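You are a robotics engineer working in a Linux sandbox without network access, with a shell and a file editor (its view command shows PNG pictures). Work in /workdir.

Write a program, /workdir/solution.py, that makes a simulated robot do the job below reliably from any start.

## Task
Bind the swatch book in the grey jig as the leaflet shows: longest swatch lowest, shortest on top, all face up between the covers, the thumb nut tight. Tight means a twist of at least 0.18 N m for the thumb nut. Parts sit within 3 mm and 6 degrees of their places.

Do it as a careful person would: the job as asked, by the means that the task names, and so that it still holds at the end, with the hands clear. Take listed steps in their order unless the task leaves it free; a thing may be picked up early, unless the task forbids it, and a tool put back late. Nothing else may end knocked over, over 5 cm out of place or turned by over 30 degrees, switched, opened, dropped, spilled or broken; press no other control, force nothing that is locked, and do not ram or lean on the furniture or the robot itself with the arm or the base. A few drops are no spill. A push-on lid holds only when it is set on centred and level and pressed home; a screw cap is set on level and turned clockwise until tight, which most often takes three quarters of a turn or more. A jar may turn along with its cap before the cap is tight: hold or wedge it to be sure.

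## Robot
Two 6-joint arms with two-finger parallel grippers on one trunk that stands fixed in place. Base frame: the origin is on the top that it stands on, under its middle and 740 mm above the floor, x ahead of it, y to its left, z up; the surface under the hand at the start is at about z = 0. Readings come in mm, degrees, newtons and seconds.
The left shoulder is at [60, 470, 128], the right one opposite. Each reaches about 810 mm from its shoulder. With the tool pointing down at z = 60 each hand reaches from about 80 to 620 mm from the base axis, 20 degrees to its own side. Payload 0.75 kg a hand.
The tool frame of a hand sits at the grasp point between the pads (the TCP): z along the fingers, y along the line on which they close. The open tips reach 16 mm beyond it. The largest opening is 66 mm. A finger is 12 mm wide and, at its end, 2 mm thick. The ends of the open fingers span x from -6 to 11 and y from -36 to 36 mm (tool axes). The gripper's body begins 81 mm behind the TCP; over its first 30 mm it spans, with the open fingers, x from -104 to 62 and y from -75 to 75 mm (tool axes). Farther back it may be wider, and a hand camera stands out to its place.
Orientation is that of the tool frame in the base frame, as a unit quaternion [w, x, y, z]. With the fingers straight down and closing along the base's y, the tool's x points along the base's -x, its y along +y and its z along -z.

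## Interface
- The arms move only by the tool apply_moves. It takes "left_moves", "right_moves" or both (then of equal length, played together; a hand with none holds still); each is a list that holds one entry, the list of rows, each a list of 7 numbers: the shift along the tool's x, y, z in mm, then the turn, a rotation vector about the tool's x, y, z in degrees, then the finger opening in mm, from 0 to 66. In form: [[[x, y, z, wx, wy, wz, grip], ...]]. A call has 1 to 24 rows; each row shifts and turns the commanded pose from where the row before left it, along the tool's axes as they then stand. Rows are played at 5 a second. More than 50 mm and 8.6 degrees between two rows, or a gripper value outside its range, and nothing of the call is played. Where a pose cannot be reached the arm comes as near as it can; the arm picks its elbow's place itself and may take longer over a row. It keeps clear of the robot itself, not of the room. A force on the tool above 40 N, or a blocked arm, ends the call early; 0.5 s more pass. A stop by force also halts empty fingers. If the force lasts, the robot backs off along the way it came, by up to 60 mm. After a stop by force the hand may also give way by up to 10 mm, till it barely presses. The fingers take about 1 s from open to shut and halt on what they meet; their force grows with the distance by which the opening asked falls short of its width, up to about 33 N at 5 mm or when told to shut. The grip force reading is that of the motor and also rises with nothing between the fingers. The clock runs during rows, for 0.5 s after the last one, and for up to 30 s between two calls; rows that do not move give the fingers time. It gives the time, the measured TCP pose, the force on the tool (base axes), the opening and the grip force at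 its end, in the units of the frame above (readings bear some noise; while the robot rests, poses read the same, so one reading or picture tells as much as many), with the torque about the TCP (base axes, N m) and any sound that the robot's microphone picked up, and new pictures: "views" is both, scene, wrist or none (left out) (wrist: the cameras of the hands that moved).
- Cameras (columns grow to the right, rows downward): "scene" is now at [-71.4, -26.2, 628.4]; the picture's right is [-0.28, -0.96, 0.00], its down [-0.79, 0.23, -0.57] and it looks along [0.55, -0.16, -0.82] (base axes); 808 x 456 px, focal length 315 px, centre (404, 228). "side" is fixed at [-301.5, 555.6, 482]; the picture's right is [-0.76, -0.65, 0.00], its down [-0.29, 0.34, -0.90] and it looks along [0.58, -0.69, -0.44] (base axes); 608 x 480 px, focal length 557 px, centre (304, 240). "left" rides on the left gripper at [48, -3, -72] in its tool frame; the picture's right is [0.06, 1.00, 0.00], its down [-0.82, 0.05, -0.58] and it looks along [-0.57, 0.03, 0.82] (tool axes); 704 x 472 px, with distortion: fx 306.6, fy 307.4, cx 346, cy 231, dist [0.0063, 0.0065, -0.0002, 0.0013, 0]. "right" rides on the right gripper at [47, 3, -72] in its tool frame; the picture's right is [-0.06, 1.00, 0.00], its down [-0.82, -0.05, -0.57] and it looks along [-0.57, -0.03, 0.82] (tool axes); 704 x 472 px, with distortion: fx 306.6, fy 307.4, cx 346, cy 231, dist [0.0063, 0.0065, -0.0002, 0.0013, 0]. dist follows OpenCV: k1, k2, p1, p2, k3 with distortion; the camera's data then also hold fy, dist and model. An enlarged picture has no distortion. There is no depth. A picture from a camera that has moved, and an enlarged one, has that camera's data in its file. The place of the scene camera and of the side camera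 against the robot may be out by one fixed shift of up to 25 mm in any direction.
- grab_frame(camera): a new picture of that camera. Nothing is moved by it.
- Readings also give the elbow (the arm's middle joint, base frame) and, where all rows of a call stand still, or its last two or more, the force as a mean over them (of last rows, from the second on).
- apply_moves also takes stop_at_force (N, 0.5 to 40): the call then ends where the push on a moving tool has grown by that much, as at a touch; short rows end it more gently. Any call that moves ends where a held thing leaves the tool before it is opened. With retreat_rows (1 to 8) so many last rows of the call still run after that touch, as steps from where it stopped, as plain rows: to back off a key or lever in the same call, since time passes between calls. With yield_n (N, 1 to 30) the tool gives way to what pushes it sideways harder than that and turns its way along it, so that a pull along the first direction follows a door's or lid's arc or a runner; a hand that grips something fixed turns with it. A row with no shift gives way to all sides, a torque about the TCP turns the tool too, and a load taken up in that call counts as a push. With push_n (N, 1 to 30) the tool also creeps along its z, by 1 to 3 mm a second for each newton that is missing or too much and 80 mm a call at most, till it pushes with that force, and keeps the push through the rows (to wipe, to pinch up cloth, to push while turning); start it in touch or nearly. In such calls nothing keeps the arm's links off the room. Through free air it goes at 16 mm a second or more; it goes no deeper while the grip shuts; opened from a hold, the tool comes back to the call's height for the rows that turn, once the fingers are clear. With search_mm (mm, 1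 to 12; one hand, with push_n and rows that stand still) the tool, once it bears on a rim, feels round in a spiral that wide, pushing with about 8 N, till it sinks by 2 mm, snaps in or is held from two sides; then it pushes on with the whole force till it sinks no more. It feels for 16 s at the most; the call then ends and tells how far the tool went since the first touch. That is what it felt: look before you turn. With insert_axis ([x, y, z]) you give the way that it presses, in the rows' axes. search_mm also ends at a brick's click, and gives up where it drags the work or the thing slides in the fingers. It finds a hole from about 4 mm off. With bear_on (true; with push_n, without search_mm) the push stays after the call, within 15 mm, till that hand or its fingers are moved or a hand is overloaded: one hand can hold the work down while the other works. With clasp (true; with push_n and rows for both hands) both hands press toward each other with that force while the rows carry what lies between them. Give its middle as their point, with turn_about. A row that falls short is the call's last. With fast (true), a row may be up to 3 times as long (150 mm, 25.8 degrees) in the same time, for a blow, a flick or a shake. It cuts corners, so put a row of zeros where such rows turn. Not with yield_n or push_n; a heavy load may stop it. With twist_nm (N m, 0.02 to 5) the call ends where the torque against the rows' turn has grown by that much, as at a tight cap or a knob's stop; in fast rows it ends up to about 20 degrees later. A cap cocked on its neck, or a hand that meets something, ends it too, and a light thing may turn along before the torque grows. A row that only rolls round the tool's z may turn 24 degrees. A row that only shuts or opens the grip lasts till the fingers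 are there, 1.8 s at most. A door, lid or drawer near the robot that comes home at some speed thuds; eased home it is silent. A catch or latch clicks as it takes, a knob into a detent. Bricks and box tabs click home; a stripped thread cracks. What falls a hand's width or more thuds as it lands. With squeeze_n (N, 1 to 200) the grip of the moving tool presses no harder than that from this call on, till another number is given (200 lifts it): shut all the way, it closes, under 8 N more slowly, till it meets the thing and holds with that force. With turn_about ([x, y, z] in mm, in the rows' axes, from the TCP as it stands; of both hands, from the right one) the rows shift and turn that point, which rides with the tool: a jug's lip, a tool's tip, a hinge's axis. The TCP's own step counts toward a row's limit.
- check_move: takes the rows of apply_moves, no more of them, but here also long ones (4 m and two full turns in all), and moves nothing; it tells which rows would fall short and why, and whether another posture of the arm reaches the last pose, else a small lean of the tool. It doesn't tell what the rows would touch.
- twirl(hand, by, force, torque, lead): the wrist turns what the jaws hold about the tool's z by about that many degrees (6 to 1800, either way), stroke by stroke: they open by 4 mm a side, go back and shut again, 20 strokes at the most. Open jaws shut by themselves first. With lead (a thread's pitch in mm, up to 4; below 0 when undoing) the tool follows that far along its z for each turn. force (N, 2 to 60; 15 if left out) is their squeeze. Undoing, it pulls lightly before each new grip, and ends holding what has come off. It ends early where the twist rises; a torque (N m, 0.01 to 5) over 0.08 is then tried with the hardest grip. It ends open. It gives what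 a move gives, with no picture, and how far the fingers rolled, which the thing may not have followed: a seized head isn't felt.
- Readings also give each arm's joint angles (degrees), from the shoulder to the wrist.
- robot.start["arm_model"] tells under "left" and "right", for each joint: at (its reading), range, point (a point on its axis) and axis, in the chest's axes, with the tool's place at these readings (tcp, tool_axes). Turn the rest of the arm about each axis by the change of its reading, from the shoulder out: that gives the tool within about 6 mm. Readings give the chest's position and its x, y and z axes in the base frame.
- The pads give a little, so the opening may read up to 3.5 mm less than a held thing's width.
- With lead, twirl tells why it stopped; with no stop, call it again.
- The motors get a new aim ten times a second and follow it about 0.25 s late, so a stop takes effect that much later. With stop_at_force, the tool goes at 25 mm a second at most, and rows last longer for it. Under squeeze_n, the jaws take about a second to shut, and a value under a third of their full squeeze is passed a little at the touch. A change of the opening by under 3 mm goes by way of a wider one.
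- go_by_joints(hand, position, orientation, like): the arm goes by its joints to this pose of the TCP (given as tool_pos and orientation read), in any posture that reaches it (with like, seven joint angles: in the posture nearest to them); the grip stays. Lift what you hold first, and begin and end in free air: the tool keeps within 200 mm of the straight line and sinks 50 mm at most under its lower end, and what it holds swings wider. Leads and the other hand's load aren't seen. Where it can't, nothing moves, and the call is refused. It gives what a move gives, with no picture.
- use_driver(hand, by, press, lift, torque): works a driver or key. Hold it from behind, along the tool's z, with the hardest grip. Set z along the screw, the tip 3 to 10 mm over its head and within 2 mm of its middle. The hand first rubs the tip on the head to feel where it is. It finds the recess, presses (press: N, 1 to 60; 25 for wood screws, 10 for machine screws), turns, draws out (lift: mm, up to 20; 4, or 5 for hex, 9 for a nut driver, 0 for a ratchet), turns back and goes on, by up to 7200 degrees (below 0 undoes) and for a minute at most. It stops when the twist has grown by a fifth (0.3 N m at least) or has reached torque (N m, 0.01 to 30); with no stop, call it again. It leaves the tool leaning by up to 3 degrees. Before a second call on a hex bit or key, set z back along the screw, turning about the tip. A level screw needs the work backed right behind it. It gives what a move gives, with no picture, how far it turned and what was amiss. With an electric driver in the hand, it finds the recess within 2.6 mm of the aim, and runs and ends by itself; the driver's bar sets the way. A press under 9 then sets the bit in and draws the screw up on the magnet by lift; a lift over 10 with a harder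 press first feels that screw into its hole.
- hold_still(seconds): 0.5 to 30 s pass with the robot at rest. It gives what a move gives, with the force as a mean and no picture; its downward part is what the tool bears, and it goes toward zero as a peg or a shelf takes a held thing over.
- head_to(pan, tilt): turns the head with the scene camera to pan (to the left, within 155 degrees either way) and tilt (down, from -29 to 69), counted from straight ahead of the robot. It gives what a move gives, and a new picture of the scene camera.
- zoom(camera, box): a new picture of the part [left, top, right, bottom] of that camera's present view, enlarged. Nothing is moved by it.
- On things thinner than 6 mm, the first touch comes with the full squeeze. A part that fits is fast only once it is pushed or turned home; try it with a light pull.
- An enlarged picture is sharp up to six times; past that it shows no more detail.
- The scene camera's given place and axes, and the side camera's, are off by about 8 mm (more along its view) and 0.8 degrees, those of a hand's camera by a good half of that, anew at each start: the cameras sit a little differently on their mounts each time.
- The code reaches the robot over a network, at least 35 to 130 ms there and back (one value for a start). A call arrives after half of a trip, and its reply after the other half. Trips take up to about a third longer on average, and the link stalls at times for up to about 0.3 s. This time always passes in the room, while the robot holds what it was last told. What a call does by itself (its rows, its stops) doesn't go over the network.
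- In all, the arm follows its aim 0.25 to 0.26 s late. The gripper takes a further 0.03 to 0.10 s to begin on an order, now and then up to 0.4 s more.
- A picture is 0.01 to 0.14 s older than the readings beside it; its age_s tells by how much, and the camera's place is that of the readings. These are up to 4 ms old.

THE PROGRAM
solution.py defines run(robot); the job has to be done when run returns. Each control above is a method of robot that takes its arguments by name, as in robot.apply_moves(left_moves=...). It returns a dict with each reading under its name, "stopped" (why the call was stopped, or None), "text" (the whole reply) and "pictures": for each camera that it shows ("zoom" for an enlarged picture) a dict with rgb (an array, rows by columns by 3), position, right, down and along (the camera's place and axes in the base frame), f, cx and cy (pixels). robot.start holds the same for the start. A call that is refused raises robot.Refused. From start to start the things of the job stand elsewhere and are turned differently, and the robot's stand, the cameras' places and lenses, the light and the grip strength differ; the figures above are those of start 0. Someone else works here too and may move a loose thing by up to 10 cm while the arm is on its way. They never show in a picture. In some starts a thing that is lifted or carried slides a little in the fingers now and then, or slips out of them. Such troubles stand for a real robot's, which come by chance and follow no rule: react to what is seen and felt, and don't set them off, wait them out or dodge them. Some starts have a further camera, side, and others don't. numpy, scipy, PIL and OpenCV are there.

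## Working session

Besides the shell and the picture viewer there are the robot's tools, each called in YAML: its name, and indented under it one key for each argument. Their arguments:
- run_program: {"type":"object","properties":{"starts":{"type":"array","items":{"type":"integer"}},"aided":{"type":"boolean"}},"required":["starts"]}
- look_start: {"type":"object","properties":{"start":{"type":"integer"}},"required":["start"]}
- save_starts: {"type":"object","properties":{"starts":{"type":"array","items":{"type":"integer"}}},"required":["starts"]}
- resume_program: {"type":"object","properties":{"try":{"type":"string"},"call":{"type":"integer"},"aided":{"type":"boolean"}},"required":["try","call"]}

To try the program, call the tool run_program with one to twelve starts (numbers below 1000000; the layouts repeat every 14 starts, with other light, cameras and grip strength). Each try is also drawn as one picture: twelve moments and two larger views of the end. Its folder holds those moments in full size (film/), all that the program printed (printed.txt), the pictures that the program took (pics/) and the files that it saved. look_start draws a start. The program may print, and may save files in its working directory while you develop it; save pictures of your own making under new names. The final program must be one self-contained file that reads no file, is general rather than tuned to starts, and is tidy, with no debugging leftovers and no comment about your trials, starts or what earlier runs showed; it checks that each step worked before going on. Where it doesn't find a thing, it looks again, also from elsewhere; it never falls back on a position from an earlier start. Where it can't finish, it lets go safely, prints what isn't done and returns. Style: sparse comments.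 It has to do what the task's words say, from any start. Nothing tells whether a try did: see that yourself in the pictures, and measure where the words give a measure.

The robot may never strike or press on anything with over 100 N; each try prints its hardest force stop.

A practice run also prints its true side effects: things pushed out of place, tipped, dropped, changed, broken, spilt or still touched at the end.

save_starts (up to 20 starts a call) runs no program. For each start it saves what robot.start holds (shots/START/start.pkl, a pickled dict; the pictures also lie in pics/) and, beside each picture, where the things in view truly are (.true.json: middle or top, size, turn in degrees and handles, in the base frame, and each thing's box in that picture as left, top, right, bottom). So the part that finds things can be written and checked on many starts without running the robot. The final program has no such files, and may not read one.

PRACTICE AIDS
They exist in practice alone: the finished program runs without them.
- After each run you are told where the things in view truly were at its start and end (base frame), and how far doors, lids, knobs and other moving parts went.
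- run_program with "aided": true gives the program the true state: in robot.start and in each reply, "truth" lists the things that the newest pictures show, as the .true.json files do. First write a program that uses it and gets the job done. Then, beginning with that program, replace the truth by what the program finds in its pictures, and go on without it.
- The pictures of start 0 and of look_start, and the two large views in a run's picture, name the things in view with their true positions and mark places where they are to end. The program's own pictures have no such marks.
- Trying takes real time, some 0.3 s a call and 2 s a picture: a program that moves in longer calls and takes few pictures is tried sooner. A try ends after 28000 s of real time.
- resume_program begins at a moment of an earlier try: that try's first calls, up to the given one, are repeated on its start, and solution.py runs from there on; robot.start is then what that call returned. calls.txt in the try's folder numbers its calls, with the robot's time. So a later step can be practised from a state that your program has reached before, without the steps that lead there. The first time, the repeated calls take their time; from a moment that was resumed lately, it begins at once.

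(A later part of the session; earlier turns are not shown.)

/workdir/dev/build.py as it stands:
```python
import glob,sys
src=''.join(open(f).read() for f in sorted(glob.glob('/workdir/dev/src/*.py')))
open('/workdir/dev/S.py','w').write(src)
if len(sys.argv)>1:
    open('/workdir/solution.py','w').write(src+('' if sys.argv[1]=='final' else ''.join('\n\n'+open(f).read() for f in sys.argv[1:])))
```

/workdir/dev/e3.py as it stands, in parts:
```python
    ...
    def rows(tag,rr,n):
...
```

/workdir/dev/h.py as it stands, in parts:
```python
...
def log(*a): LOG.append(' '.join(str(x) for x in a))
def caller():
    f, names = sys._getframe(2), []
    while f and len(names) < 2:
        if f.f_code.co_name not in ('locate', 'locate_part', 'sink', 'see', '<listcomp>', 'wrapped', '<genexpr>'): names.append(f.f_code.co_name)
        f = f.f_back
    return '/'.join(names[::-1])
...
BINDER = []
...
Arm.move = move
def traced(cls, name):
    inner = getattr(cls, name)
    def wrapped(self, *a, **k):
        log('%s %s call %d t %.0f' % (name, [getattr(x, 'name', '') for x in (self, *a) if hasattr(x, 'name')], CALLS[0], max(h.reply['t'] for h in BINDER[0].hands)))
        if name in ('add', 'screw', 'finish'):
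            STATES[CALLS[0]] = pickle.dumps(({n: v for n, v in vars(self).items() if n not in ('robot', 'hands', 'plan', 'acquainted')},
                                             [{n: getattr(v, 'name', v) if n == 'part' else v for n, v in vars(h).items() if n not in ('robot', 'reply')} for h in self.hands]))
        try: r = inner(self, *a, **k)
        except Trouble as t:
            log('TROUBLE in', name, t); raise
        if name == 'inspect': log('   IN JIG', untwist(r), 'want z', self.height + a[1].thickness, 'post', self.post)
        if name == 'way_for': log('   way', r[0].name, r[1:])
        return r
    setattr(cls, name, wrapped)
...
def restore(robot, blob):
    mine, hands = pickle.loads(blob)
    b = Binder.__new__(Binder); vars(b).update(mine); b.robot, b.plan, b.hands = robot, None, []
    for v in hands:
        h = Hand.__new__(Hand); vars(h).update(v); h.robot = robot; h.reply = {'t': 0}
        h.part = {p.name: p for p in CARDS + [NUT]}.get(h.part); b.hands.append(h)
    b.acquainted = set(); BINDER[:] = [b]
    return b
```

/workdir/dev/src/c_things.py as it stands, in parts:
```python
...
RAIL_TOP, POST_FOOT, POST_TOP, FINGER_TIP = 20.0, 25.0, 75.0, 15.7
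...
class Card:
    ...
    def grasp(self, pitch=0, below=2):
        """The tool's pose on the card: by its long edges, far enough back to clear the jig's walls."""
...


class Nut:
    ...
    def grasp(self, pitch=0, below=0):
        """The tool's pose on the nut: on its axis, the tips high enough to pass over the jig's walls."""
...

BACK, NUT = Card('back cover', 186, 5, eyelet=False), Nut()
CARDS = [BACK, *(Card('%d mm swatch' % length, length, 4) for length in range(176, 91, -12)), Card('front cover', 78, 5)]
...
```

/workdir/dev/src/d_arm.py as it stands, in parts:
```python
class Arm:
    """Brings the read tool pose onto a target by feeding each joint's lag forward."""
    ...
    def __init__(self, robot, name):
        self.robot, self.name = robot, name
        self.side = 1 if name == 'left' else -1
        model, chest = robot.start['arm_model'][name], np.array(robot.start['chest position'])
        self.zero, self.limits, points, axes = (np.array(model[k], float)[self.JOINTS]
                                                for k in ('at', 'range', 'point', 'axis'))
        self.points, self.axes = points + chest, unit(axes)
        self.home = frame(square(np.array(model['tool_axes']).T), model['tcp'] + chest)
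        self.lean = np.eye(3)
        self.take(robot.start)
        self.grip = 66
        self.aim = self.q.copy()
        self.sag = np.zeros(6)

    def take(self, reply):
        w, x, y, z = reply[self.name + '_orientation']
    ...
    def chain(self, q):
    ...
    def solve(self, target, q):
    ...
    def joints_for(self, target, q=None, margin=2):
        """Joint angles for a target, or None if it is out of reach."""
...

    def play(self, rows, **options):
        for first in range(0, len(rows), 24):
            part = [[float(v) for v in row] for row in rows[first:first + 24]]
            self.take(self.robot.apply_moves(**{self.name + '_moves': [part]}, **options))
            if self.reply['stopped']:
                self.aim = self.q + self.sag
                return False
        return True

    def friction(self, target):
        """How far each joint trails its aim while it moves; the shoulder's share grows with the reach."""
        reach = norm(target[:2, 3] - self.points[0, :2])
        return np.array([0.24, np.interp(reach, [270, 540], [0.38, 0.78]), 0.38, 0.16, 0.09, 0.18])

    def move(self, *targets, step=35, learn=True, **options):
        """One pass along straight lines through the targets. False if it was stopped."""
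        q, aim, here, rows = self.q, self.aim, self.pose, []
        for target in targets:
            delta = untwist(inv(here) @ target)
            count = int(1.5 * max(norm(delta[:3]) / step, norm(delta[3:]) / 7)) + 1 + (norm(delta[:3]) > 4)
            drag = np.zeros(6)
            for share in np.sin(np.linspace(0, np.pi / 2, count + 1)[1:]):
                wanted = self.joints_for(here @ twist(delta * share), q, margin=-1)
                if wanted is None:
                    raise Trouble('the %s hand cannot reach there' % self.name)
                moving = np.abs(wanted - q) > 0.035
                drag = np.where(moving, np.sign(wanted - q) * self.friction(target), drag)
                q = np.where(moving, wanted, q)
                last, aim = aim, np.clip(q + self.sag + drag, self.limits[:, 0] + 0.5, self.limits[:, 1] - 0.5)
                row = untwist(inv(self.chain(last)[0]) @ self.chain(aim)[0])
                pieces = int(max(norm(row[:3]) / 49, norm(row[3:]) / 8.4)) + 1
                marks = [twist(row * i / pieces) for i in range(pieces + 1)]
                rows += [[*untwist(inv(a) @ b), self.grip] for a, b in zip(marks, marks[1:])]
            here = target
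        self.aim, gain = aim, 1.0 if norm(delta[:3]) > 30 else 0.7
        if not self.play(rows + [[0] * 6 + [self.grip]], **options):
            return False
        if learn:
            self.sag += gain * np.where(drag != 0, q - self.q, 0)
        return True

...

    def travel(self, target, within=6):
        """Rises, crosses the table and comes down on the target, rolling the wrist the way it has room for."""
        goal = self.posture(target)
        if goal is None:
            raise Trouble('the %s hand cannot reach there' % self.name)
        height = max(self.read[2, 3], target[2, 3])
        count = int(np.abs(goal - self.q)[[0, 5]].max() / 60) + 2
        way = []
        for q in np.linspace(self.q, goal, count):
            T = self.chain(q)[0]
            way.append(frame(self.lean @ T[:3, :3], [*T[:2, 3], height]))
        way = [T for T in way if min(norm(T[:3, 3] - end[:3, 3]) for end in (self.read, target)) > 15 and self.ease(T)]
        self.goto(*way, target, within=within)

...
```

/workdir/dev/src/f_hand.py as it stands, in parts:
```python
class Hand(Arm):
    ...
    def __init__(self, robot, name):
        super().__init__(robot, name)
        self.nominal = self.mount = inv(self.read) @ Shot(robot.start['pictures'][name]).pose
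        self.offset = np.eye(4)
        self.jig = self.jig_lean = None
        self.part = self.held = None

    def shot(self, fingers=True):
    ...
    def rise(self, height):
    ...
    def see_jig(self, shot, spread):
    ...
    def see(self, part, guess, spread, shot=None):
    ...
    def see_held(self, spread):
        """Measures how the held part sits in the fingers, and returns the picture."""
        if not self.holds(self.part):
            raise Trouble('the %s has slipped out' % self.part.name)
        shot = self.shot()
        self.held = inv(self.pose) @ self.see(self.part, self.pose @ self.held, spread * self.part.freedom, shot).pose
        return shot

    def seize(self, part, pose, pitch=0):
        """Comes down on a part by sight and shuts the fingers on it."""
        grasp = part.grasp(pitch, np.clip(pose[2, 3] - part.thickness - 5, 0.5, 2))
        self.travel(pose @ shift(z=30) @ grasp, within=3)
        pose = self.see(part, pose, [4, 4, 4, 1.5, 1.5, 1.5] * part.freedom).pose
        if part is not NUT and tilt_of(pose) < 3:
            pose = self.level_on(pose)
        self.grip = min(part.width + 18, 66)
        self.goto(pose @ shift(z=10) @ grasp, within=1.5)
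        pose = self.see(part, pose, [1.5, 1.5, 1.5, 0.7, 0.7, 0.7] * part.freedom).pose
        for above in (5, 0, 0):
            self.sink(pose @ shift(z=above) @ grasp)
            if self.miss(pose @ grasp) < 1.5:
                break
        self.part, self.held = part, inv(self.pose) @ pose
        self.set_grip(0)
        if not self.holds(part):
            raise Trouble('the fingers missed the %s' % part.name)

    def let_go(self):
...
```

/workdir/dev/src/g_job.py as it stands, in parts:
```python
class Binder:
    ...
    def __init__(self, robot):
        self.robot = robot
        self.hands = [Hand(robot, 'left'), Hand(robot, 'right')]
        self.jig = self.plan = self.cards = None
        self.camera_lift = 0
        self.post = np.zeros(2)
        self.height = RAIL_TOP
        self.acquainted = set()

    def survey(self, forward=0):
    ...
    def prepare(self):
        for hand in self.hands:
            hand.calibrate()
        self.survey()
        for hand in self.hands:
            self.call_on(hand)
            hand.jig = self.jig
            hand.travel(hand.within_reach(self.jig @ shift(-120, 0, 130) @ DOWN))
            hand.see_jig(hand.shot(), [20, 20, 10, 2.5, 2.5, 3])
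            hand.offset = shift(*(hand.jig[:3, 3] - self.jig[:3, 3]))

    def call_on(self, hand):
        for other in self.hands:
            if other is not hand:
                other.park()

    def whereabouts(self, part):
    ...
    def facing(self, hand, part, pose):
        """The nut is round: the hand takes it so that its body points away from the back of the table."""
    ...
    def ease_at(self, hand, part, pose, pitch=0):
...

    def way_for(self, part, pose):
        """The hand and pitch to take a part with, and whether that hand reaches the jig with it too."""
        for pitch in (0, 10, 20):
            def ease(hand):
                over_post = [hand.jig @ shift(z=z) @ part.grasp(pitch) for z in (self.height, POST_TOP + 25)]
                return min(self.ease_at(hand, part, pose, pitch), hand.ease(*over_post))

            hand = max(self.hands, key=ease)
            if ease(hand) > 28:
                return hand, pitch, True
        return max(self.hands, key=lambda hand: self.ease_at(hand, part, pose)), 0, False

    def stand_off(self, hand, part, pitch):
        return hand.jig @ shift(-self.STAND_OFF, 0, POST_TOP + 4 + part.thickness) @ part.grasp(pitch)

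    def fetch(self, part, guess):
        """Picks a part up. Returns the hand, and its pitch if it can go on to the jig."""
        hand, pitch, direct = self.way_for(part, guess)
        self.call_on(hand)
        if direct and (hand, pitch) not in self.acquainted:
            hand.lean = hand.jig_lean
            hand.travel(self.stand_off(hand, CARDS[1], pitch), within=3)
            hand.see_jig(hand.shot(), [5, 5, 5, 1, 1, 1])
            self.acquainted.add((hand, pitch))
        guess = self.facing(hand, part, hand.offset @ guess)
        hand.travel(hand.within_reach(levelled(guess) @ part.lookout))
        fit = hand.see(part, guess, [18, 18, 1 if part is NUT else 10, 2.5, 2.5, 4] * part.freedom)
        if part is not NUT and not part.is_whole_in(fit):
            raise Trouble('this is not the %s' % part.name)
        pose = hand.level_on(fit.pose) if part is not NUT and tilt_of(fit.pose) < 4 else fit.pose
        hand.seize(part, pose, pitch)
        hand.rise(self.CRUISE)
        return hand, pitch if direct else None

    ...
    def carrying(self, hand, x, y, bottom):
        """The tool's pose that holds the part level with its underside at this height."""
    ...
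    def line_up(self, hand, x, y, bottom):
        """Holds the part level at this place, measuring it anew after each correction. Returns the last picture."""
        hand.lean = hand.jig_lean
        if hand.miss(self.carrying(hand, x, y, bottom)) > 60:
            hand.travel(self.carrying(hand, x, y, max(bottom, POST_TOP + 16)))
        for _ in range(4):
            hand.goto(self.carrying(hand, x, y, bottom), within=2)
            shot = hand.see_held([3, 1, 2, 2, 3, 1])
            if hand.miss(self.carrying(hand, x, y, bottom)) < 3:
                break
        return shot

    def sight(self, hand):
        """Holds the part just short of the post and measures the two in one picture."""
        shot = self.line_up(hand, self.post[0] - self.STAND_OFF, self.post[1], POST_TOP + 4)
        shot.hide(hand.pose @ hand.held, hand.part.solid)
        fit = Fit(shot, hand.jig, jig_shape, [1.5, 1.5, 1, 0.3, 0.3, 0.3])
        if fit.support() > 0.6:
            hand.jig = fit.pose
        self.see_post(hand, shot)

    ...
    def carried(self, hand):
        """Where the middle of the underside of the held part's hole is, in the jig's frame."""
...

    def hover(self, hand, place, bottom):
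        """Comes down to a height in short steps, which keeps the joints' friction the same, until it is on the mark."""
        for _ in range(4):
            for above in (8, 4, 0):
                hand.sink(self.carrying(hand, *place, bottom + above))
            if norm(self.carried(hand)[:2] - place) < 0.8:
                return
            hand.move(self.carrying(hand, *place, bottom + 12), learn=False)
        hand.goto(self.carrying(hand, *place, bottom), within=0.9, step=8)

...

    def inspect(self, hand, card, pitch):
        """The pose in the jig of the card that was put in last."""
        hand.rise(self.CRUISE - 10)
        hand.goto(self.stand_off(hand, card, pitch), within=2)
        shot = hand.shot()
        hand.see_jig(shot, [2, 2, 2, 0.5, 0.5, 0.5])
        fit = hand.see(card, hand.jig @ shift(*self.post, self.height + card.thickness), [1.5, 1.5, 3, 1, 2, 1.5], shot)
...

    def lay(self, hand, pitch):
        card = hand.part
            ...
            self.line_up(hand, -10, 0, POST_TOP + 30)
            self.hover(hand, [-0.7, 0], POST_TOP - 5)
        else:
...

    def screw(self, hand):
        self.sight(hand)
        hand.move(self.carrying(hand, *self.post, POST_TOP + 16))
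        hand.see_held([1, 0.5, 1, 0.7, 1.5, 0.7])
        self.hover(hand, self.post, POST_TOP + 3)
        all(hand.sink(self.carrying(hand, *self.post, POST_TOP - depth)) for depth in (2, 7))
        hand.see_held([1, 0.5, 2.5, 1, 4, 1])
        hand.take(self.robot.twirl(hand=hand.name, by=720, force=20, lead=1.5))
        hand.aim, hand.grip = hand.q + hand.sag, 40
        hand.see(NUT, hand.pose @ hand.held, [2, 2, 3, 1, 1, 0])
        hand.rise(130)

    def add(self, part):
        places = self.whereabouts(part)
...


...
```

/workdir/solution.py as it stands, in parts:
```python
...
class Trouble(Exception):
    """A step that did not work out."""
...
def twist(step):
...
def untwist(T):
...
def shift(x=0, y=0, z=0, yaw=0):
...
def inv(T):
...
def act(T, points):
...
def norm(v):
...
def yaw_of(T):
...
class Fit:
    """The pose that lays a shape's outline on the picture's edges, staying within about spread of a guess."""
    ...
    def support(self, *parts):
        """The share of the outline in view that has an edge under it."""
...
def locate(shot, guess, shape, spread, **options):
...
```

```bash
cd /workdir; python3 - <<'E'
import re
p='dev/src/d_arm.py'; s=open(p).read()
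s=s.replace("""        self.sag = np.zeros(6)

    def take""","""        self.sag, self.drag = np.zeros(6), np.zeros(6)

    def take""")
a=s.index("    def play(self"); b=s.index("    def travel(self")
s=s[:a]+'''    def play(self, rows, **options):
        for first in range(0, len(rows), 24):
            part = [[float(v) for v in row] for row in rows[first:first + 24]]
            self.take(self.robot.apply_moves(**{self.name + '_moves': [part]}, **options))
            if self.reply['stopped']:
                self.resume()
                return False
        return True

    def resume(self):
        """Takes the aim up again after the robot has set it itself."""
        self.aim, self.drag = self.q + self.sag, np.zeros(6)

    def rows_to(self, aim):
        aim = np.clip(aim, self.limits[:, 0] + 0.5, self.limits[:, 1] - 0.5)
        row = untwist(inv(self.chain(self.aim)[0]) @ self.chain(aim)[0])
        pieces = int(max(norm(row[:3]) / 49, norm(row[3:]) / 8.4)) + 1
        marks = [twist(row * i / pieces) for i in range(pieces + 1)]
        self.aim = aim
        return [[*untwist(inv(a) @ b), self.grip] for a, b in zip(marks, marks[1:])]

    def friction(self, target):
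        """How far each joint trails its aim while it moves; the shoulder's share grows with the reach."""
        reach = norm(target[:2, 3] - self.points[0, :2])
        return np.array([0.24, np.interp(reach, [270, 540], [0.38, 0.78]), 0.38, 0.16, 0.09, 0.18])

    def move(self, *targets, step=35, learn=True):
        """One pass along straight lines through the targets. False if it was stopped."""
        q, here, way = self.q, self.pose, []
        for target in targets:
            delta = untwist(inv(here) @ target)
            count = int(1.5 * max(norm(delta[:3]) / step, norm(delta[3:]) / 7)) + 1 + (norm(delta[:3]) > 4)
            drag = np.zeros(6)
            for share in np.sin(np.linspace(0, np.pi / 2, count + 1)[1:]):
                wanted = self.joints_for(here @ twist(delta * share), q, margin=-1)
                if wanted is None:
                    raise Trouble('the %s hand cannot reach there' % self.name)
                moving = np.abs(wanted - q) > 0.035
                drag = np.where(moving, np.sign(wanted - q) * self.friction(target), drag)
                q = np.where(moving, wanted, q)
                way.append(q + self.sag + drag)
            here = target
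        self.drag = drag
        if not self.play([row for aim in way for row in self.rows_to(aim)] + [[0] * 6 + [self.grip]]):
            return False
        if learn:
            self.sag += (0.8 if norm(delta[:3]) > 30 else 0.5) * np.where(drag != 0, q - self.q, 0)
        return True

    def miss(self, target):
        """How far the tool is off a target. Its height counts half, being the hardest to hold."""
        return max(norm((self.pose - target)[:3, 3] * [1, 1, 0.5]), 2 * norm(untwist(inv(target) @ self.pose)[3:]))

    def goto(self, *targets, within=2.5, step=35):
        """Moves through free air and settles on the last target."""
        for _ in range(5):
            if not self.move(*targets, step=step):
                raise Trouble('the %s hand met something: %s' % (self.name, self.reply['stopped']))
            targets = targets[-1:]
            if self.miss(targets[0]) < within:
                break

    def sink(self, target, point=(0, 0, 0), within=0.8, press=10):
        """Comes down on a target in short steps. The heavy joints never turn back, as their friction would throw the
        hand off; the wrist keeps a point of the tool over its mark. False if something holds the hand up."""
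        mark, owed, spare = act(target, point), 0, 3
        for _ in range(25):
            here = act(self.pose, point)
            error = mark - here
            spare -= error[2] > -1
            if error[2] > -1 and (norm(error[:2]) < within or spare < 0):
                return True
            down = np.clip(-0.5 * error[2], np.clip(-error[2] - 0.3, 0, 3), 9)
            J = self.chain(self.q)[1]
            change = np.linalg.solve(J, [0, 0, -down, 0, 0, 0])
            swing = np.cross(np.radians(J[3:, 3:].T), here - self.read[:3, 3]).T + J[:3, 3:]
            change[3:] += np.linalg.solve(np.vstack([swing[:2], J[5, 3:]]), [*error[:2], yaw_of(target @ inv(self.pose))])
            moving = np.abs(change) > np.r_[[0.03 * down + 0.02] * 3, [0.03] * 3]
            drag = np.where(moving, 0.8 * np.sign(change) * self.friction(target), self.drag)
            drag = np.where(drag * self.drag > 0, self.drag, drag)
            lag = self.aim - self.q - self.sag - self.drag
            lag[3:] = np.clip(lag[3:], -0.4, 0.4)
            self.drag = drag
            if not self.play(self.rows_to(self.q + self.sag + drag + lag + change) + [[0] * 6 + [self.grip]]):
                return False
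            owed = max(owed + down - here[2] + act(self.pose, point)[2], 0)
            if owed > press:
                return False
        return False

'''+s[b:]
open(p,'w').write(s)

p='dev/src/f_hand.py'; s=open(p).read()
a=s.index("        self.goto(pose @ shift(z=10)"); b=s.index("        self.part, self.held = part, inv(self.pose)")
s=s[:a]+'''        self.move(pose @ shift(z=17) @ grasp)
        self.sink(pose @ shift(z=10) @ grasp, within=2)
        pose = self.see(part, pose, [1.5, 1.5, 1.5, 0.7, 0.7, 0.7] * part.freedom).pose
        self.sink(pose @ grasp, (0, 0, FINGER_TIP), press=7)
'''+s[b:]
s=s.replace("self.jig = self.jig_lean = None","self.jig = self.jig_lean = self.pitch = None")
s=s.replace("""        self.held = inv(self.pose) @ self.see(self.part, self.pose @ self.held, spread * self.part.freedom, shot).pose
""","""        try:
            fit = self.see(self.part, self.pose @ self.held, spread * self.part.freedom, shot)
        except Trouble:
            fit = self.see(self.part, self.pose @ self.held, [8, 2, 7, 3, 8, 2] * self.part.freedom, shot)
        self.held = inv(self.pose) @ fit.pose
""")
open(p,'w').write(s)

p='dev/src/g_job.py'; s=open(p).read()
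s=s.replace("        self.acquainted = set()\n","")
s=s.replace("""            hand.offset = shift(*(hand.jig[:3, 3] - self.jig[:3, 3]))
""","""            hand.offset = shift(*(hand.jig[:3, 3] - self.jig[:3, 3]))
            hand.pitch = next((pitch for pitch, least in ((0, 42), (10, 42), (20, 28))
                               if self.ease_at_jig(hand, CARDS[1], pitch) > least), None)
            if hand.pitch is not None:
                hand.travel(self.stand_off(hand, CARDS[1], hand.pitch), within=3)
                hand.see_jig(hand.shot(), [6, 6, 6, 1, 1, 1])
""")
a=s.index("    def way_for"); b=s.index("    def stand_off")
s=s[:a]+'''    def ease_at_jig(self, hand, part, pitch):
        return hand.ease(*(hand.jig @ shift(z=z) @ part.grasp(pitch) for z in (RAIL_TOP, POST_TOP + 25)))

    def way_for(self, part, pose):
        """The hand and pitch to take a part with, and whether that hand reaches the jig with it too."""
        def ease(hand):
            if hand.pitch is None:
                return 0
            return min(self.ease_at(hand, part, pose, hand.pitch), self.ease_at_jig(hand, part, hand.pitch))

        hand = max(self.hands, key=ease)
        if ease(hand) > 24:
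            return hand, hand.pitch, True
        return max(self.hands, key=lambda hand: self.ease_at(hand, part, pose)), 0, False

'''+s[b:]
a=s.index("        if direct and (hand, pitch) not in"); b=s.index("        guess = self.facing(hand, part, hand.offset @ guess)")
s=s[:a]+s[b:]
s=s.replace("""        if fit.support() > 0.6:
            hand.jig = fit.pose
""","""        if fit.support() < 0.8:
            fit = max(fit, locate(shot, hand.jig, jig_shape, [4, 4, 4, 0.5, 0.5, 0.5]), key=Fit.support)
        if fit.support() > 0.6:
            hand.jig = fit.pose
""")
a=s.index("    def hover("); b=s.index("    def inspect(")
s=s[:a]+'''    def bring_down(self, hand, place, bottom, **options):
        hole = act(hand.held, [0, 0, -hand.part.thickness])
        return hand.sink(self.carrying(hand, *place, bottom), hole, **options)

    def hover(self, hand):
        """Holds the part's hole right over the post's tip."""
        self.sight(hand)
        hand.goto(self.carrying(hand, *self.post, POST_TOP + 18), within=4)
        hand.see_held([1, 0.5, 1, 0.7, 1.5, 0.7])
        self.bring_down(hand, self.post, POST_TOP + 4, within=0.6)

    def thread(self, hand):
        """Brings the held card's hole down over the post's tip."""
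        for _ in range(5):
            self.hover(hand)
            self.bring_down(hand, self.post, POST_TOP - 7, within=3)
            hand.see_held([1, 0.5, 2.5, 1, 4, 1])
            if self.carried(hand)[2] < POST_TOP - 2.5:
                return
            hand.goto(self.carrying(hand, *self.post, POST_TOP + 12), within=4)
        raise Trouble('the %s does not go onto the post' % hand.part.name)

    def lower(self, hand):
        """Takes the held card down between the walls, easing it back from the end wall, and lets go."""
        floor = self.height + (0.5 if hand.part is BACK else 2)
        for back in (0.7, 1.7, 0, 2.5):
            self.bring_down(hand, [-back, 0], floor, within=3)
            hand.see_held([1, 0.5, 2.5, 1, 4, 1])
            if self.carried(hand)[2] < floor + 2:
                break
            hand.move(self.carrying(hand, -back, 0, self.carried(hand)[2] + 4), step=8, learn=False)
        hand.let_go()

'''+s[b:]
s=s.replace("self.hover(hand, [-0.7, 0], POST_TOP - 5)","self.bring_down(hand, [-0.7, 0], POST_TOP - 5)")
s=s.replace("hand.goto(self.carrying(hand, x, y, bottom), within=2)","hand.goto(self.carrying(hand, x, y, bottom))").replace("self.carrying(hand, x, y, bottom)) < 3:","self.carrying(hand, x, y, bottom)) < 3.5:")
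s=s.replace("hand.goto(self.stand_off(hand, card, pitch), within=2)","hand.goto(self.stand_off(hand, card, pitch))")
s=s.replace("return hand, hand.pitch, True","return hand, 0 if part is NUT else hand.pitch, True")
a=s.index("    def screw("); b=s.index("    def add(")
s=s[:a]+'''    def screw(self, hand):
        self.hover(hand)
        self.bring_down(hand, self.post, POST_TOP - 7, within=3, press=7)
        hand.see_held([1, 0.5, 2.5, 1, 4, 1])
        for _ in range(2):
            hand.take(self.robot.twirl(hand=hand.name, by=720, force=20, lead=1.0))
            hand.resume()
            hand.grip = 40
            hand.see(NUT, hand.pose @ hand.held, [2, 2, 3, 1, 1, 0])
        hand.rise(130)

'''+s[b:]
open(p,'w').write(s)

p='dev/h.py'; s=open(p).read()
s=s.replace("def traced(cls","""_sink = Arm.sink
def sink(self, target, point=(0, 0, 0), **k):
    steps, play = [], self.play
    def rec(rows, **o):
        r = play(rows, **o); steps.append(act(self.pose, point) - act(target, point)); return r
    self.play = rec
    steps.append(act(self.pose, point) - act(target, point))
    try: ok = _sink(self, target, point, **k)
    finally: del self.play
    log('    sink', caller(), ok, ' '.join('%.1f,%.1f,%.1f' % tuple(e) for e in steps), 'rot', untwist(self.pose @ inv(target))[3:], 'F', self.reply[self.name + '_wrist_force'], 'elbow %.0f' % self.q[2])
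    return ok
Arm.sink = sink
def traced(cls""")
s=s.replace("'locate_part', 'sink',","'locate_part', 'sink', 'bring_down',").replace("    b.acquainted = set(); BINDER","    BINDER")
open(p,'w').write(s)
E
grep -n "NUT" dev/src/c_things.py | head; python3 dev/build.py dev/h.py && python3 -c "import ast;ast.parse(open('/workdir/solution.py').read())"
```

```text
68:BACK, NUT = Card('back cover', 186, 5, eyelet=False), Nut()
```

run_program:
  starts: [4,17]
  aided: true

```text
start 4: the program ran to its end; ended at 859 s after 602 calls; force stops 0; side effects: none; picture: runs/017_start4/film.png
truly, at the start (base frame, mm): back cover middle [409.0, 121.0, 43.0], turned 4.0 degrees; grey swatch middle [244.0, -279.0, 18.0], turned -93.0 degrees; blue swatch middle [206.0, 235.0, 18.0], turned -67.0 degrees; green swatch middle [276.0, 80.0, 18.0], turned -67.0 degrees; yellow swatch middle [255.0, -450.0, 18.0], turned -93.0 degrees; orange swatch middle [190.0, 320.0, 18.0], turned -67.0 degrees; pink swatch middle [278.0, -195.0, 18.0], turned -93.0 degrees; purple swatch middle [276.0, -365.0, 18.0], turned -93.0 degrees; white swatch middle [271.0, 170.0, 18.0], turned -67.0 degrees; front cover middle [453.0, -240.0, 19.0], turned -170.0 degrees; thumb nut middle [468.0, -334.0, 8.0], turned -98.0 degrees; card rest middle [409.0, 121.0, 8.0], turned 4.0 degrees; card rest middle [242.0, -321.0, 8.0], turned -93.0 degrees; card rest middle [222.0, 196.0, 8.0], turned -67.0 degrees; card rest middle [453.0, -240.0, 8.0], turned -170.0 degrees; leaflet middle [640.0, 11.0, 133.0], turned -89.0 degrees
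truly, at the end (base frame, mm): back cover middle [297.0, -50.0, 47.0], turned -90.0 degrees; grey swatch middle [301.0, -49.0, 27.0], turned -91.0 degrees; blue swatch middle [307.0, -47.0, 31.0], turned -93.0 degrees; green swatch middle [313.0, -47.0, 35.0], turned -93.0 degrees; yellow swatch middle [320.0, -47.0, 39.0], turned -93.0 degrees; orange swatch middle [325.0, -47.0, 43.0], turned -94.0 degrees; pink swatch middle [331.0, -48.0, 48.0], turned -93.0 degrees; purple swatch middle [337.0, -49.0, 52.0], turned -92.0 degrees; white swatch middle [343.0, -48.0, 56.0], turned -93.0 degrees; front cover middle [351.0, -50.0, 61.0], turned -90.0 degrees; thumb nut middle [468.0, -334.0, 8.0], turned -98.0 degrees; rolled face cloth middle [322.0, 560.0, 29.0], turned 178.0 degrees; rolled face cloth middle [250.0, 560.0, 29.0], turned -23.0 degrees; rolled face cloth middle [322.0, 630.0, 29.0], turned -115.0 degrees; rolled face cloth middle [250.0, 630.0, 29.0], turned 44.0 degrees; rolled sock middle [322.0, 485.0, 22.0], turned -23.0 degrees
Trying again: the thumb nut is not where it was
Trying again: the thumb nut is not where it was
Trying again: the thumb nut is not where it was
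Trying again: the thumb nut is not where it was
Trying again: the thumb nut is not where it was
Trying again: the thumb nut is not where it was
Trying again: the thumb nut is not where it was
Trying again: the thumb nut is not where it was
f, *a, **k)
             ~~~~~^^^^^^^^^^^^^^^
  File "solution.py", line 1021, in add
    raise Trouble('the %s could not be put in' % part.name)
<run_path>.Trouble: the thumb nut could not be put in

start 17: the program ran to its end; ended at 307 s after 208 calls; force stops 0; side effects: swatch grey is still touched; swatch blue is still touched; picture: runs/017_start17/film.png
truly, at the start (base frame, mm): back cover middle [453.0, 165.0, 43.0], turned 0.0 degrees; grey swatch middle [289.0, -230.0, 18.0], turned -96.0 degrees; blue swatch middle [255.0, 295.0, 18.0], turned -75.0 degrees; green swatch middle [305.0, 132.0, 18.0], turned -75.0 degrees; yellow swatch middle [288.0, -401.0, 18.0], turned -96.0 degrees; orange swatch middle [251.0, 382.0, 18.0], turned -75.0 degrees; pink swatch middle [328.0, -149.0, 18.0], turned -96.0 degrees; purple swatch middle [316.0, -318.0, 18.0], turned -96.0 degrees; white swatch middle [312.0, 222.0, 18.0], turned -75.0 degrees; front cover middle [444.0, -172.0, 19.0], turned -163.0 degrees; thumb nut middle [484.0, -252.0, 8.0], turned 87.0 degrees; card rest middle [285.0, -272.0, 8.0], turned -96.0 degrees; card rest middle [444.0, -172.0, 8.0], turned -163.0 degrees; card rest middle [453.0, 165.0, 8.0], turned 0.0 degrees; card rest middle [266.0, 254.0, 8.0], turned -75.0 degrees; leaflet middle [629.0, 49.0, 133.0], turned -84.0 degrees
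truly, at the end (base frame, mm): back cover middle [298.0, -3.0, 47.0], turned -88.0 degrees; grey swatch middle [302.0, -2.0, 27.0], turned -88.0 degrees; blue swatch middle [309.0, -1.0, 31.0], turned -89.0 degrees; green swatch middle [305.0, 132.0, 18.0], turned -75.0 degrees; yellow swatch middle [288.0, -401.0, 18.0], turned -96.0 degrees; orange swatch middle [251.0, 382.0, 18.0], turned -75.0 degrees; pink swatch middle [328.0, -149.0, 18.0], turned -96.0 degrees; purple swatch middle [316.0, -318.0, 18.0], turned -96.0 degrees; white swatch middle [312.0, 222.0, 18.0], turned -75.0 degrees; front cover middle [444.0, -172.0, 19.0], turned -163.0 degrees; thumb nut middle [484.0, -252.0, 8.0], turned 87.0 degrees; card rest middle [453.0, 165.0, 8.0], turned 0.0 degrees; card rest middle [444.0, -172.0, 8.0], turned -163.0 degrees; card rest middle [285.0, -272.0, 8.0], turned -96.0 degrees; card rest middle [266.0, 254.0, 8.0], turned -75.0 degrees; leaflet middle [629.0, 49.0, 133.0], turned -84.0 degrees
Trying again: the 164 mm swatch does not lie square
d, pitch)
           ~~~~~~~~^^^^^^^^^^^^^
  File "solution.py", line 989, in lay
    raise Trouble('the %s does not lie square' % card.name)
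<run_path>.Trouble: the 164 mm swatch does not lie square
```

```bash
cd /workdir; tail -1 runs/017_start4/log.txt; tail -1 runs/017_start17/log.txt; sed -n '/add \[.164/,$p' runs/017_start17/log.txt | cut -c1-260 | head -60
```

```text
END real 941 calls 602END real 338 calls 208add ['164 mm swatch'] call 107 t 175
way_for ['164 mm swatch'] call 107 t 175
   way left (0, True)
  #35 add/fetch 164 mm swatch [317.8 312.8  20.5  -0.2  -0.2  15.6] d [-0.8  0.7  1.4 -0.2 -0.1  1.6] sup [1.0, 1.0, 0.95, 1.0]
seize ['left', '164 mm swatch'] call 110 t 185
  #36 fetch/seize 164 mm swatch [318.4 312.6  20.9  -0.2  -0.4  15.9] d [ 0.8 -0.8  0.7 -0.2 -0.4  0.3] sup [0.96, 1.0, 0.0, 1.0]
    sink fetch/seize True -0.3,-0.6,6.4 -0.1,-0.4,3.4 0.5,0.0,0.5 rot [ 0.1 -0.1  0.2] F [-0.3, -0.1, 1.4] elbow 131
  #37 fetch/seize 164 mm swatch [318.5 313.   20.5  -0.3  -0.1  16. ] d [ 0.4  0.3 -0.1 -0.3 -0.1  0.1] sup [0.96, 1.0, 0.0, 1.0]
    sink fetch/seize True -0.1,-0.3,10.9 0.3,0.9,4.9 -0.1,-0.9,1.3 0.6,-0.4,0.7 rot [ 0.4 -0.1 -0.3] F [0.7, 0.6, 1.4] elbow 132
sight ['left'] call 122 t 201
  #38 line_up/see_held 164 mm swatch [335.8  -0.8  88.1   0.2  -4.5   0.1] d [ 0.8 -0.7  4.1  0.1 -4.1 -0.3] sup [0.87, 1.0, 0.0, 1.0]
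  #39 line_up/see_held 164 mm swatch [337.2   2.8  80.5   0.5  -0.8   0.7] d [-0.2 -0.   0.2  0.1 -0.9  0.2] sup [1.0, 1.0, 0.0, 1.0]
  #40 hover/sight jig_shape [375.4   2.   -0.7  -0.   -0.    0.4] d [ 0.5 -0.5  0.5 -0.  -0.  -0.1] sup [1.0, 1.0]
  #41 sight/see_post tip_shape [375.6   1.1  74.3  -0.   -0.    0.4] d [ 0.1  0.1 -0.  -0.  -0.  -0. ] sup [1.0]
  #42 hover/see_held 164 mm swatch [375.9   1.5  95.5   0.3   0.1   0.2] d [-0.  -0.  -0.1  0.1  0.1  0. ] sup [1.0, 1.0, 0.0, 1.0]
    sink thread/hover True 0.3,0.4,13.3 0.1,-1.3,6.7 -0.0,1.7,2.6 -0.0,0.2,-3.1 rot [0.2 0.4 0.2] F [0.4, -1.6, 0.5] elbow 44
    sink lay/thread True -0.0,0.2,7.9 0.3,0.0,4.2 0.4,-0.2,3.1 0.1,-0.0,-2.5 rot [ 0.1  0.5 -0.1] F [2.8, -3.3, 0.4] elbow 46
  #43 thread/see_held 164 mm swatch [375.5   1.3  69.6   0.1  -0.    0.4] d [-0.4  0.   0.7 -0.2 -0.4 -0. ] sup [1.0, 1.0, 0.0, 0.86]
lower ['left'] call 136 t 217
    sink lay/lower True 0.8,-0.7,35.0 -1.6,-0.2,26.2 0.8,0.3,22.5 -0.8,0.7,11.5 -0.5,0.4,6.5 -0.2,0.7,4.5 0.1,0.3,0.8 rot [0.2 0.1 0.1] F [3.7, -4.5, 7.5] elbow 51
  #44 lower/see_held 164 mm swatch [375.2   2.2  35.    0.3   0.6   0.5] d [ 0.2  0.  -0.5  0.   0.4  0. ] sup [0.97, 0.83, 0.0, 0.86]
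inspect ['left', '164 mm swatch'] call 144 t 226
  #45 inspect/see_jig jig_shape [375.1   2.1  -1.1  -0.1   0.    0.4] d [-0.3  0.1 -0.3 -0.   0.   0. ] sup [1.0, 1.0]
  #46 lay/inspect 164 mm swatch [374.8   2.3  33.2   0.1  -0.5   2.9] d [-0.5  1.   0.9  0.1 -0.5  2.5] sup [1.0, 0.89, 0.0, 0.86]
  #47 inspect/see_post tip_shape [375.2   2.   73.9  -0.   -0.    0.4] d [-0.1  0.7 -0.  -0.  -0.  -0. ] sup [1.0]
   IN JIG [-0.3  0.1 34.3  0.1 -0.5  2.5] want z 33.34 post [ 0.1 -0.2]
seize ['left', '164 mm swatch'] call 147 t 230
  #48 lay/seize 164 mm swatch [374.6   2.2  32.5  -0.1  -0.5   2.9] d [-0.2 -0.1 -0.7 -0.1  0.   0. ] sup [0.93, 0.83, 0.0, 0.86]
    sink lay/seize True -1.9,0.1,5.7 -0.4,-0.3,4.8 -0.5,0.2,0.7 rot [ 0.2 -0.5  0.2] F [-1.4, 3.5, 0.8] elbow 56
  #49 lay/seize 164 mm swatch [374.6   2.4  32.5  -0.2   0.    3. ] d [ 0.4  0.1  0.4 -0.2  0.   0.1] sup [0.95, 0.83, 0.0, 0.82]
    sink lay/seize True -0.7,0.2,10.4 0.2,0.2,4.7 0.0,0.3,2.2 0.2,-0.0,1.0 rot [-0.1 -0.9 -0.1] F [0.7, -1.0, 2.1] elbow 58
lower ['left'] call 157 t 244
    sink lay/lower True -1.2,-0.5,-2.1 rot [-0.3  0.3  2.7] F [-1.6, 3.0, 1.3] elbow 58
  #50 lower/see_held 164 mm swatch [374.4   1.8  32.8  -0.2   0.    3. ] d [ 1.1 -0.   0.6 -0.1 -0.4 -0.1] sup [0.87, 0.83, 0.0, 0.86]
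inspect ['left', '164 mm swatch'] call 159 t 246
  #51 inspect/see_jig jig_shape [374.1   2.2  -1.7   0.    0.5   0.4] d [-1.  -0.  -0.7  0.   0.5 -0. ] sup [1.0, 1.0]
  #52 lay/inspect 164 mm swatch [374.5   1.7  33.1  -0.1  -0.2   2.9] d [-0.5 -0.2  0.9 -0.1 -0.2  2.5] sup [0.99, 0.89, 0.0, 0.93]
  #53 inspect/see_post tip_shape [374.9   1.9  73.9  -0.   -0.    0.4] d [-0.2  0.  -0.  -0.  -0.  -0. ] sup [1.0]
   IN JIG [-0.4 -0.4 34.2 -0.1 -0.2  2.5] want z 33.34 post [-0.  -0.2]
seize ['left', '164 mm swatch'] call 163 t 250
  #54 lay/seize 164 mm swatch [374.8   1.4  32.8  -0.1  -0.2   2.9] d [ 0.3 -0.4 -0.3 -0.   0.1  0. ] sup [0.96, 0.83, 0.0, 0.86]
    sink lay/seize True 1.4,1.0,7.1 -0.1,-1.0,2.4 -0.0,-0.5,-0.5 rot [-0.2  0.4  0. ] F [1.0, -0.5, 2.3] elbow 55
  #55 lay/seize 164 mm swatch [374.5   2.1  32.4   0.   -0.1   3. ] d [-0.2  0.6 -0.3  0.  -0.1  0. ] sup [0.96, 0.83, 0.0, 0.86]
    sink lay/seize True -0.1,-0.7,9.7 -0.1,0.4,4.6 0.4,-0.3,4.4 -0.2,-0.1,0.1 rot [0.2 0.5 0. ] F [0.9, -0.6, 1.0] elbow 56
lower ['left'] call 173 t 263
    sink lay/lower True -0.7,-0.5,-1.9 rot [-0.1 -0.   2.5] F [-1.0, 1.0, 2.7] elbow 56
  #56 lower/see_held 164 mm swatch [374.5   1.8  33.   -0.1  -0.2   3. ] d [ 0.9 -0.1  0.8 -0.2 -0.2 -0. ] sup [0.9, 0.89, 0.0, 0.86]
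inspect ['left', '164 mm swatch'] call 175 t 266
  #57 inspect/see_jig jig_shape [374.8   2.3  -1.3   0.1   0.2   0.4] d [-0.1  0.2 -0.2  0.1  0.2  0. ] sup [1.0, 1.0]
  #58 lay/inspect 164 mm swatch [374.7   1.7  33.2   0.1  -0.2   2.9] d [-0.4 -0.2  0.9  0.1 -0.2  2.4] sup [1.0, 0.89, 0.0, 0.93]
  #59 inspect/see_post tip_shape [375.1   1.8  74.   -0.   -0.    0.4] d [ 0.  -0.1 -0.  -0.  -0.  -0. ] sup [1.0]
   IN JIG [-0.4 -0.4 34.3  0.1 -0.2  2.4] want z 33.34 post [ 0.  -0.3]
seize ['left', '164 mm swatch'] call 178 t 269
  #60 lay/seize 164 mm swatch [374.5   1.6  33.2  -0.1  -0.3   2.9] d [-0.2  0.  -0.1 -0.2 -0.1 -0. ] sup [0.93, 0.83, 0.0, 0.86]
    sink lay/seize True -0.4,0.7,4.8 0.5,0.7,1.9 -1.5,-0.4,1.9 1.1,-0.4,1.1 -0.1,-1.0,-0.5 rot [-0.3 -0.   0.1] F [1.2, -1.5, 1.6] elbow 56
  #61 lay/seize 164 mm swatch [374.5   1.7  32.7  -0.   -0.    2.9] d [ 0.3 -0.  -0.2 -0.  -0.   0.1] sup [0.93, 0.89, 0.0, 0.86]
    sink lay/seize True -0.3,-0.9,9.7 -0.1,-0.2,6.9 0.0,-0.0,3.8 0.6,-0.7,0.9 -0.7,1.0,-1.4 -0.6,0.9,-1.6 0.2,-0.3,-5.4 rot [-0.3 -0.1  0. ] F [1.5, -3.2, 2.1] elbow 58
lower ['left'] call 193 t 288
    sink lay/lower True -0.2,0.2,-1.6 rot [0.2 0.1 2.5] F [-2.8, 4.4, -0.6] elbow 57
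  #62 lower/see_held 164 mm swatch [374.8   2.1  32.8  -0.2   0.1   3. ] d [ 0.4 -0.2  0.3 -0.5 -0.   0. ] sup [0.97, 0.89, 0.0, 0.82]
```

```bash
cd /workdir; grep -E "^add|way|IN JIG|TROUBLE|sink (thread|lay)" runs/017_start4/log.txt | cut -c1-240 | head -60
```

```text
add ['back cover'] call 18 t 51
way_for ['back cover'] call 18 t 51
   way left (20, True)
    sink lay/lower False -0.6,0.2,47.6 -0.8,0.2,39.5 -0.2,1.1,29.9 0.7,0.6,23.3 -0.6,0.9,13.5 -0.1,1.0,8.7 -0.1,1.1,4.4 0.1,1.1,4.1 0.4,1.2,4.4 0.6,1.1,4.1 rot [-0.3 -2.9  0.2] F [0.5, -2.8, 12.9] elbow 60
   IN JIG [-4.4 -0.8 23.8  0.   1.9 -0.5] want z 25.0 post [-2.8 -1.1]
    sink lay/seize True 0.0,1.1,4.0 -0.5,0.4,1.0 -0.6,0.4,0.8 rot [-0.1  0.   0. ] F [0.5, 1.0, 1.0] elbow 55
    sink lay/seize True -0.8,-0.1,10.7 1.3,-1.3,9.7 -0.8,-0.9,4.5 -1.0,0.8,-0.5 0.2,0.1,-1.0 rot [ 0.   0.1 -0.1] F [-1.0, 1.9, 2.3] elbow 56
    sink lay/lower False -5.0,-2.6,2.4 -1.3,-0.6,4.4 -0.3,-0.9,2.8 -0.2,-1.0,2.7 -0.2,-1.2,2.8 rot [ 0.3 -2.4  0. ] F [-1.7, -1.5, 7.2] elbow 56
   IN JIG [ 0.8 -0.2 25.8  0.1 -0.3 -0.1] want z 25.0 post [-2.8 -1.1]
add ['176 mm swatch'] call 78 t 137
way_for ['176 mm swatch'] call 78 t 137
   way right (0, True)
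    sink thread/hover True -1.2,0.0,13.8 1.1,1.8,8.9 0.7,0.7,3.1 0.2,0.5,-0.6 rot [-0.1  0.3 -0.2] F [-1.2, -0.9, 0.8] elbow 73
    sink lay/thread True 0.2,0.5,10.4 0.4,0.2,7.2 0.6,1.0,5.7 0.7,0.7,4.5 0.6,0.6,2.4 0.6,0.5,-0.3 rot [-0.1  0.2  0.3] F [-1.3, -0.3, 5.5] elbow 74
    sink thread/hover True -0.4,1.4,11.5 2.0,1.2,8.7 -0.1,-0.4,3.1 -0.4,-0.5,-2.0 -0.5,-0.7,-2.1 -0.5,-0.5,-2.2 -0.5,-0.5,-2.4 rot [-0.4  0.5 -0.1] F [-1.7, -0.4, 0.7] elbow 65
    sink lay/thread True -0.4,-0.4,8.6 0.9,1.4,7.9 -0.5,-0.9,1.7 -0.2,0.1,1.5 0.3,0.1,0.6 rot [-0.   0.2  0. ] F [-1.4, -0.7, 0.2] elbow 66
    sink lay/lower True 1.6,-0.0,41.1 1.8,0.5,34.6 -1.4,0.3,25.5 -1.3,0.6,18.9 -0.8,0.7,10.0 -0.5,0.6,6.1 -0.7,0.7,2.9 -0.6,0.8,1.0 rot [-0.1 -0.  -0.1] F [3.1, 5.3, 2.1] elbow 70
   IN JIG [ 0.  -0.4 30.   0.1 -0.3  1.9] want z 29.17 post [ 0.4 -0.3]
    sink lay/seize True -0.9,1.2,8.2 0.6,-1.1,2.6 -0.4,-0.2,1.0 -0.6,-0.4,-0.6 rot [-0.2 -0.1 -0.1] F [-0.3, -0.4, 1.3] elbow 77
    sink lay/seize True -0.6,-0.5,9.6 0.7,0.4,6.3 0.1,0.3,2.7 -0.5,0.2,0.1 rot [-0. -0.  0.] F [-0.2, 0.1, 1.6] elbow 77
    sink lay/lower True 1.4,1.1,-2.0 rot [ 0.1 -0.   1.9] F [0.1, 0.7, 5.3] elbow 77
   IN JIG [ 0.7 -0.3 29.9  0.1 -0.2  1.2] want z 29.17 post [ 1.3 -1.2]
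add ['164 mm swatch'] call 152 t 231
way_for ['164 mm swatch'] call 152 t 231
   way left (20, True)
    sink thread/hover True 0.2,0.4,13.2 -0.5,-1.3,8.8 0.0,1.6,0.8 0.0,1.1,-0.7 -0.4,0.2,-1.3 rot [0.3 0.2 0. ] F [0.8, -1.6, 1.2] elbow 42
    sink lay/thread True -0.4,0.2,9.7 0.2,-1.1,8.1 -0.2,0.4,2.4 0.1,0.3,2.0 -0.2,1.4,-2.9 rot [0.6 0.3 0. ] F [1.6, -4.1, 1.0] elbow 44
    sink lay/lower False 2.4,-0.6,33.8 2.0,-0.2,27.9 -0.3,-0.5,18.1 -0.4,-0.4,11.2 -0.1,-0.1,5.6 0.1,0.2,3.7 0.3,0.1,3.2 0.6,-0.2,3.1 rot [0.  1.1 0.1] F [-0.2, -0.9, 10.5] elbow 49
    sink lay/lower False 0.9,-1.4,8.9 1.0,-1.2,8.5 0.9,-1.3,6.3 1.0,-1.3,5.0 1.0,-1.5,2.9 1.0,-1.4,2.7 rot [-0.5  0.1 -0.2] F [0.4, -1.5, 5.5] elbow 45
    sink lay/lower False -0.8,-0.9,5.6 -0.8,-0.8,5.7 -0.1,-0.6,5.6 0.2,-1.3,4.6 0.5,-1.3,4.9 rot [-0.2 -0.9 -0.2] F [0.4, -1.1, 7.0] elbow 48
    sink lay/lower False 1.4,-0.9,7.3 1.3,-1.1,6.4 1.3,-0.6,4.8 1.4,-0.8,3.8 1.4,-0.7,3.5 1.5,-0.7,3.4 rot [-0.7  0.8  0. ] F [2.4, -5.2, 10.7] elbow 47
   IN JIG [ 0.4  0.7 33.3 -0.1  0.2 -0.1] want z 33.34 post [ 0.7 -0. ]
add ['152 mm swatch'] call 214 t 311
way_for ['152 mm swatch'] call 214 t 311
   way left (20, True)
    sink thread/hover True -1.0,0.4,12.9 0.7,-0.8,6.4 0.3,0.2,3.1 0.1,0.3,0.1 rot [ 0.2  0.1 -0.1] F [-0.6, -0.2, 1.4] elbow 47
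    sink lay/thread True 0.1,0.4,11.1 0.6,-0.4,7.3 0.1,0.3,2.6 0.2,-0.4,0.5 rot [-0.   0.1 -0. ] F [-0.3, 0.2, 1.3] elbow 48
    sink lay/lower True 1.4,-0.2,33.0 0.3,-1.2,24.7 0.9,-0.6,15.5 0.6,0.3,8.6 1.0,1.0,4.4 0.8,1.2,-0.8 rot [ 0.3  0.8 -0.1] F [-2.7, 4.9, 1.4] elbow 52
   IN JIG [-0.4 -0.5 37.7  0.1  0.3 -1.5] want z 37.510000000000005 post [-0.   0.1]
add ['140 mm swatch'] call 250 t 357
way_for ['140 mm swatch'] call 250 t 357
   way right (0, True)
    sink thread/hover True -1.5,0.4,13.2 0.9,0.4,7.5 0.9,0.4,4.7 0.1,0.4,1.0 -0.4,0.1,-0.3 rot [-0.3  0.3  0. ] F [-0.2, 1.1, 1.2] elbow 70
    sink lay/thread True -0.4,0.1,10.7 -0.1,-0.1,6.7 -0.0,0.1,2.9 0.2,0.2,0.2 rot [-0.3  0.2  0. ] F [0.1, 0.8, 1.9] elbow 71
    sink lay/lower True 0.1,-0.0,28.7 0.3,0.2,21.4 0.2,-0.1,13.0 0.2,-0.0,6.3 0.2,-0.1,4.6 0.5,0.3,1.8 0.4,0.3,1.5 0.4,0.2,1.3 0.1,0.4,0.8 rot [ 0.5  0.1 -0.1] F [2.1, 3.6, 9.3] elbow 75
   IN JIG [-0.7 -0.7 42.7  0.2 -0.1 -0.2] want z 41.68000000000001 post [-0.5  0. ]
add ['128 mm swatch'] call 292 t 415
way_for ['128 mm swatch'] call 292 t 415
   way left (20, True)
    sink thread/hover True -0.9,1.3,12.8 2.1,-0.8,8.3 0.9,-0.0,4.2 -0.9,0.8,-3.3 0.2,0.2,-3.4 rot [-0.1  0.4 -0.1] F [-0.6, -0.4, 2.5] elbow 46
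    sink lay/thread True 0.2,0.2,7.6 0.4,0.2,7.3 0.7,-0.5,2.3 0.7,-0.8,1.4 0.2,-0.1,0.2 rot [-0.3  0.4 -0.1] F [-1.1, 1.9, 3.4] elbow 47
    sink thread/hover True -0.9,0.4,14.6 1.0,-0.2,6.6 1.0,-0.1,5.1 -1.5,1.6,-1.0 -1.5,1.6,-1.0 1.2,-0.6,0.4 1.0,0.0,-1.1 rot [-0.2 -0.2 -0. ] F [6.5, -12.7, 1.4] elbow 33
    sink lay/thread True 1.0,0.0,9.9 -1.3,-0.8,5.6 0.9,-0.7,4.5 0.7,0.1,-0.1 rot [-0.1 -0.   0.1] F [5.6, -11.9, 0.8] elbow 35
    sink lay/lower False 2.0,0.7,24.1 0.3,0.6,18.8 -0.8,0.1,9.0 -0.7,-0.0,4.5 -0.2,0.1,4.9 0.6,-0.0,3.8 0.7,0.3,3.4 rot [-0.7  0.  -0. ] F [3.8, -9.0, 4.1] elbow 40
    sink lay/lower False 1.8,0.1,7.2 0.7,-0.1,3.6 0.5,-0.2,3.1 0.7,-0.9,2.7 0.7,-1.0,2.6 0.7,-0.6,2.5 0.7,-0.8,2.2 rot [-0.4  0.3  0. ] F [3.4, -3.9, 11.3] elbow 39
    sink lay/lower False -0.0,-1.4,10.0 0.5,-0.3,5.6 -0.4,0.4,5.7 -0.4,0.1,5.8 0.2,0.1,5.1 0.3,0.2,5.1 rot [-0.7 -0.7  0.1] F [2.2, -6.0, 7.5] elbow 41
    sink lay/lower False 3.1,-0.5,9.2 1.4,-0.1,5.1 1.4,0.0,2.7 1.5,-0.1,2.3 1.5,0.1,2.3 1.4,-0.0,2.3 1.4,0.3,2.5 1.4,0.2,2.0 rot [-0.8  1.3  0.2] F [3.9, -4.9, 11.8] elbow 39
   IN JIG [ 0.2  0.1 46.1 -0.1  0.2 -0.3] want z 45.85000000000001 post [0.3 0.3]
add ['116 mm swatch'] call 371 t 514
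way_for ['116 mm swatch'] call 371 t 514
```

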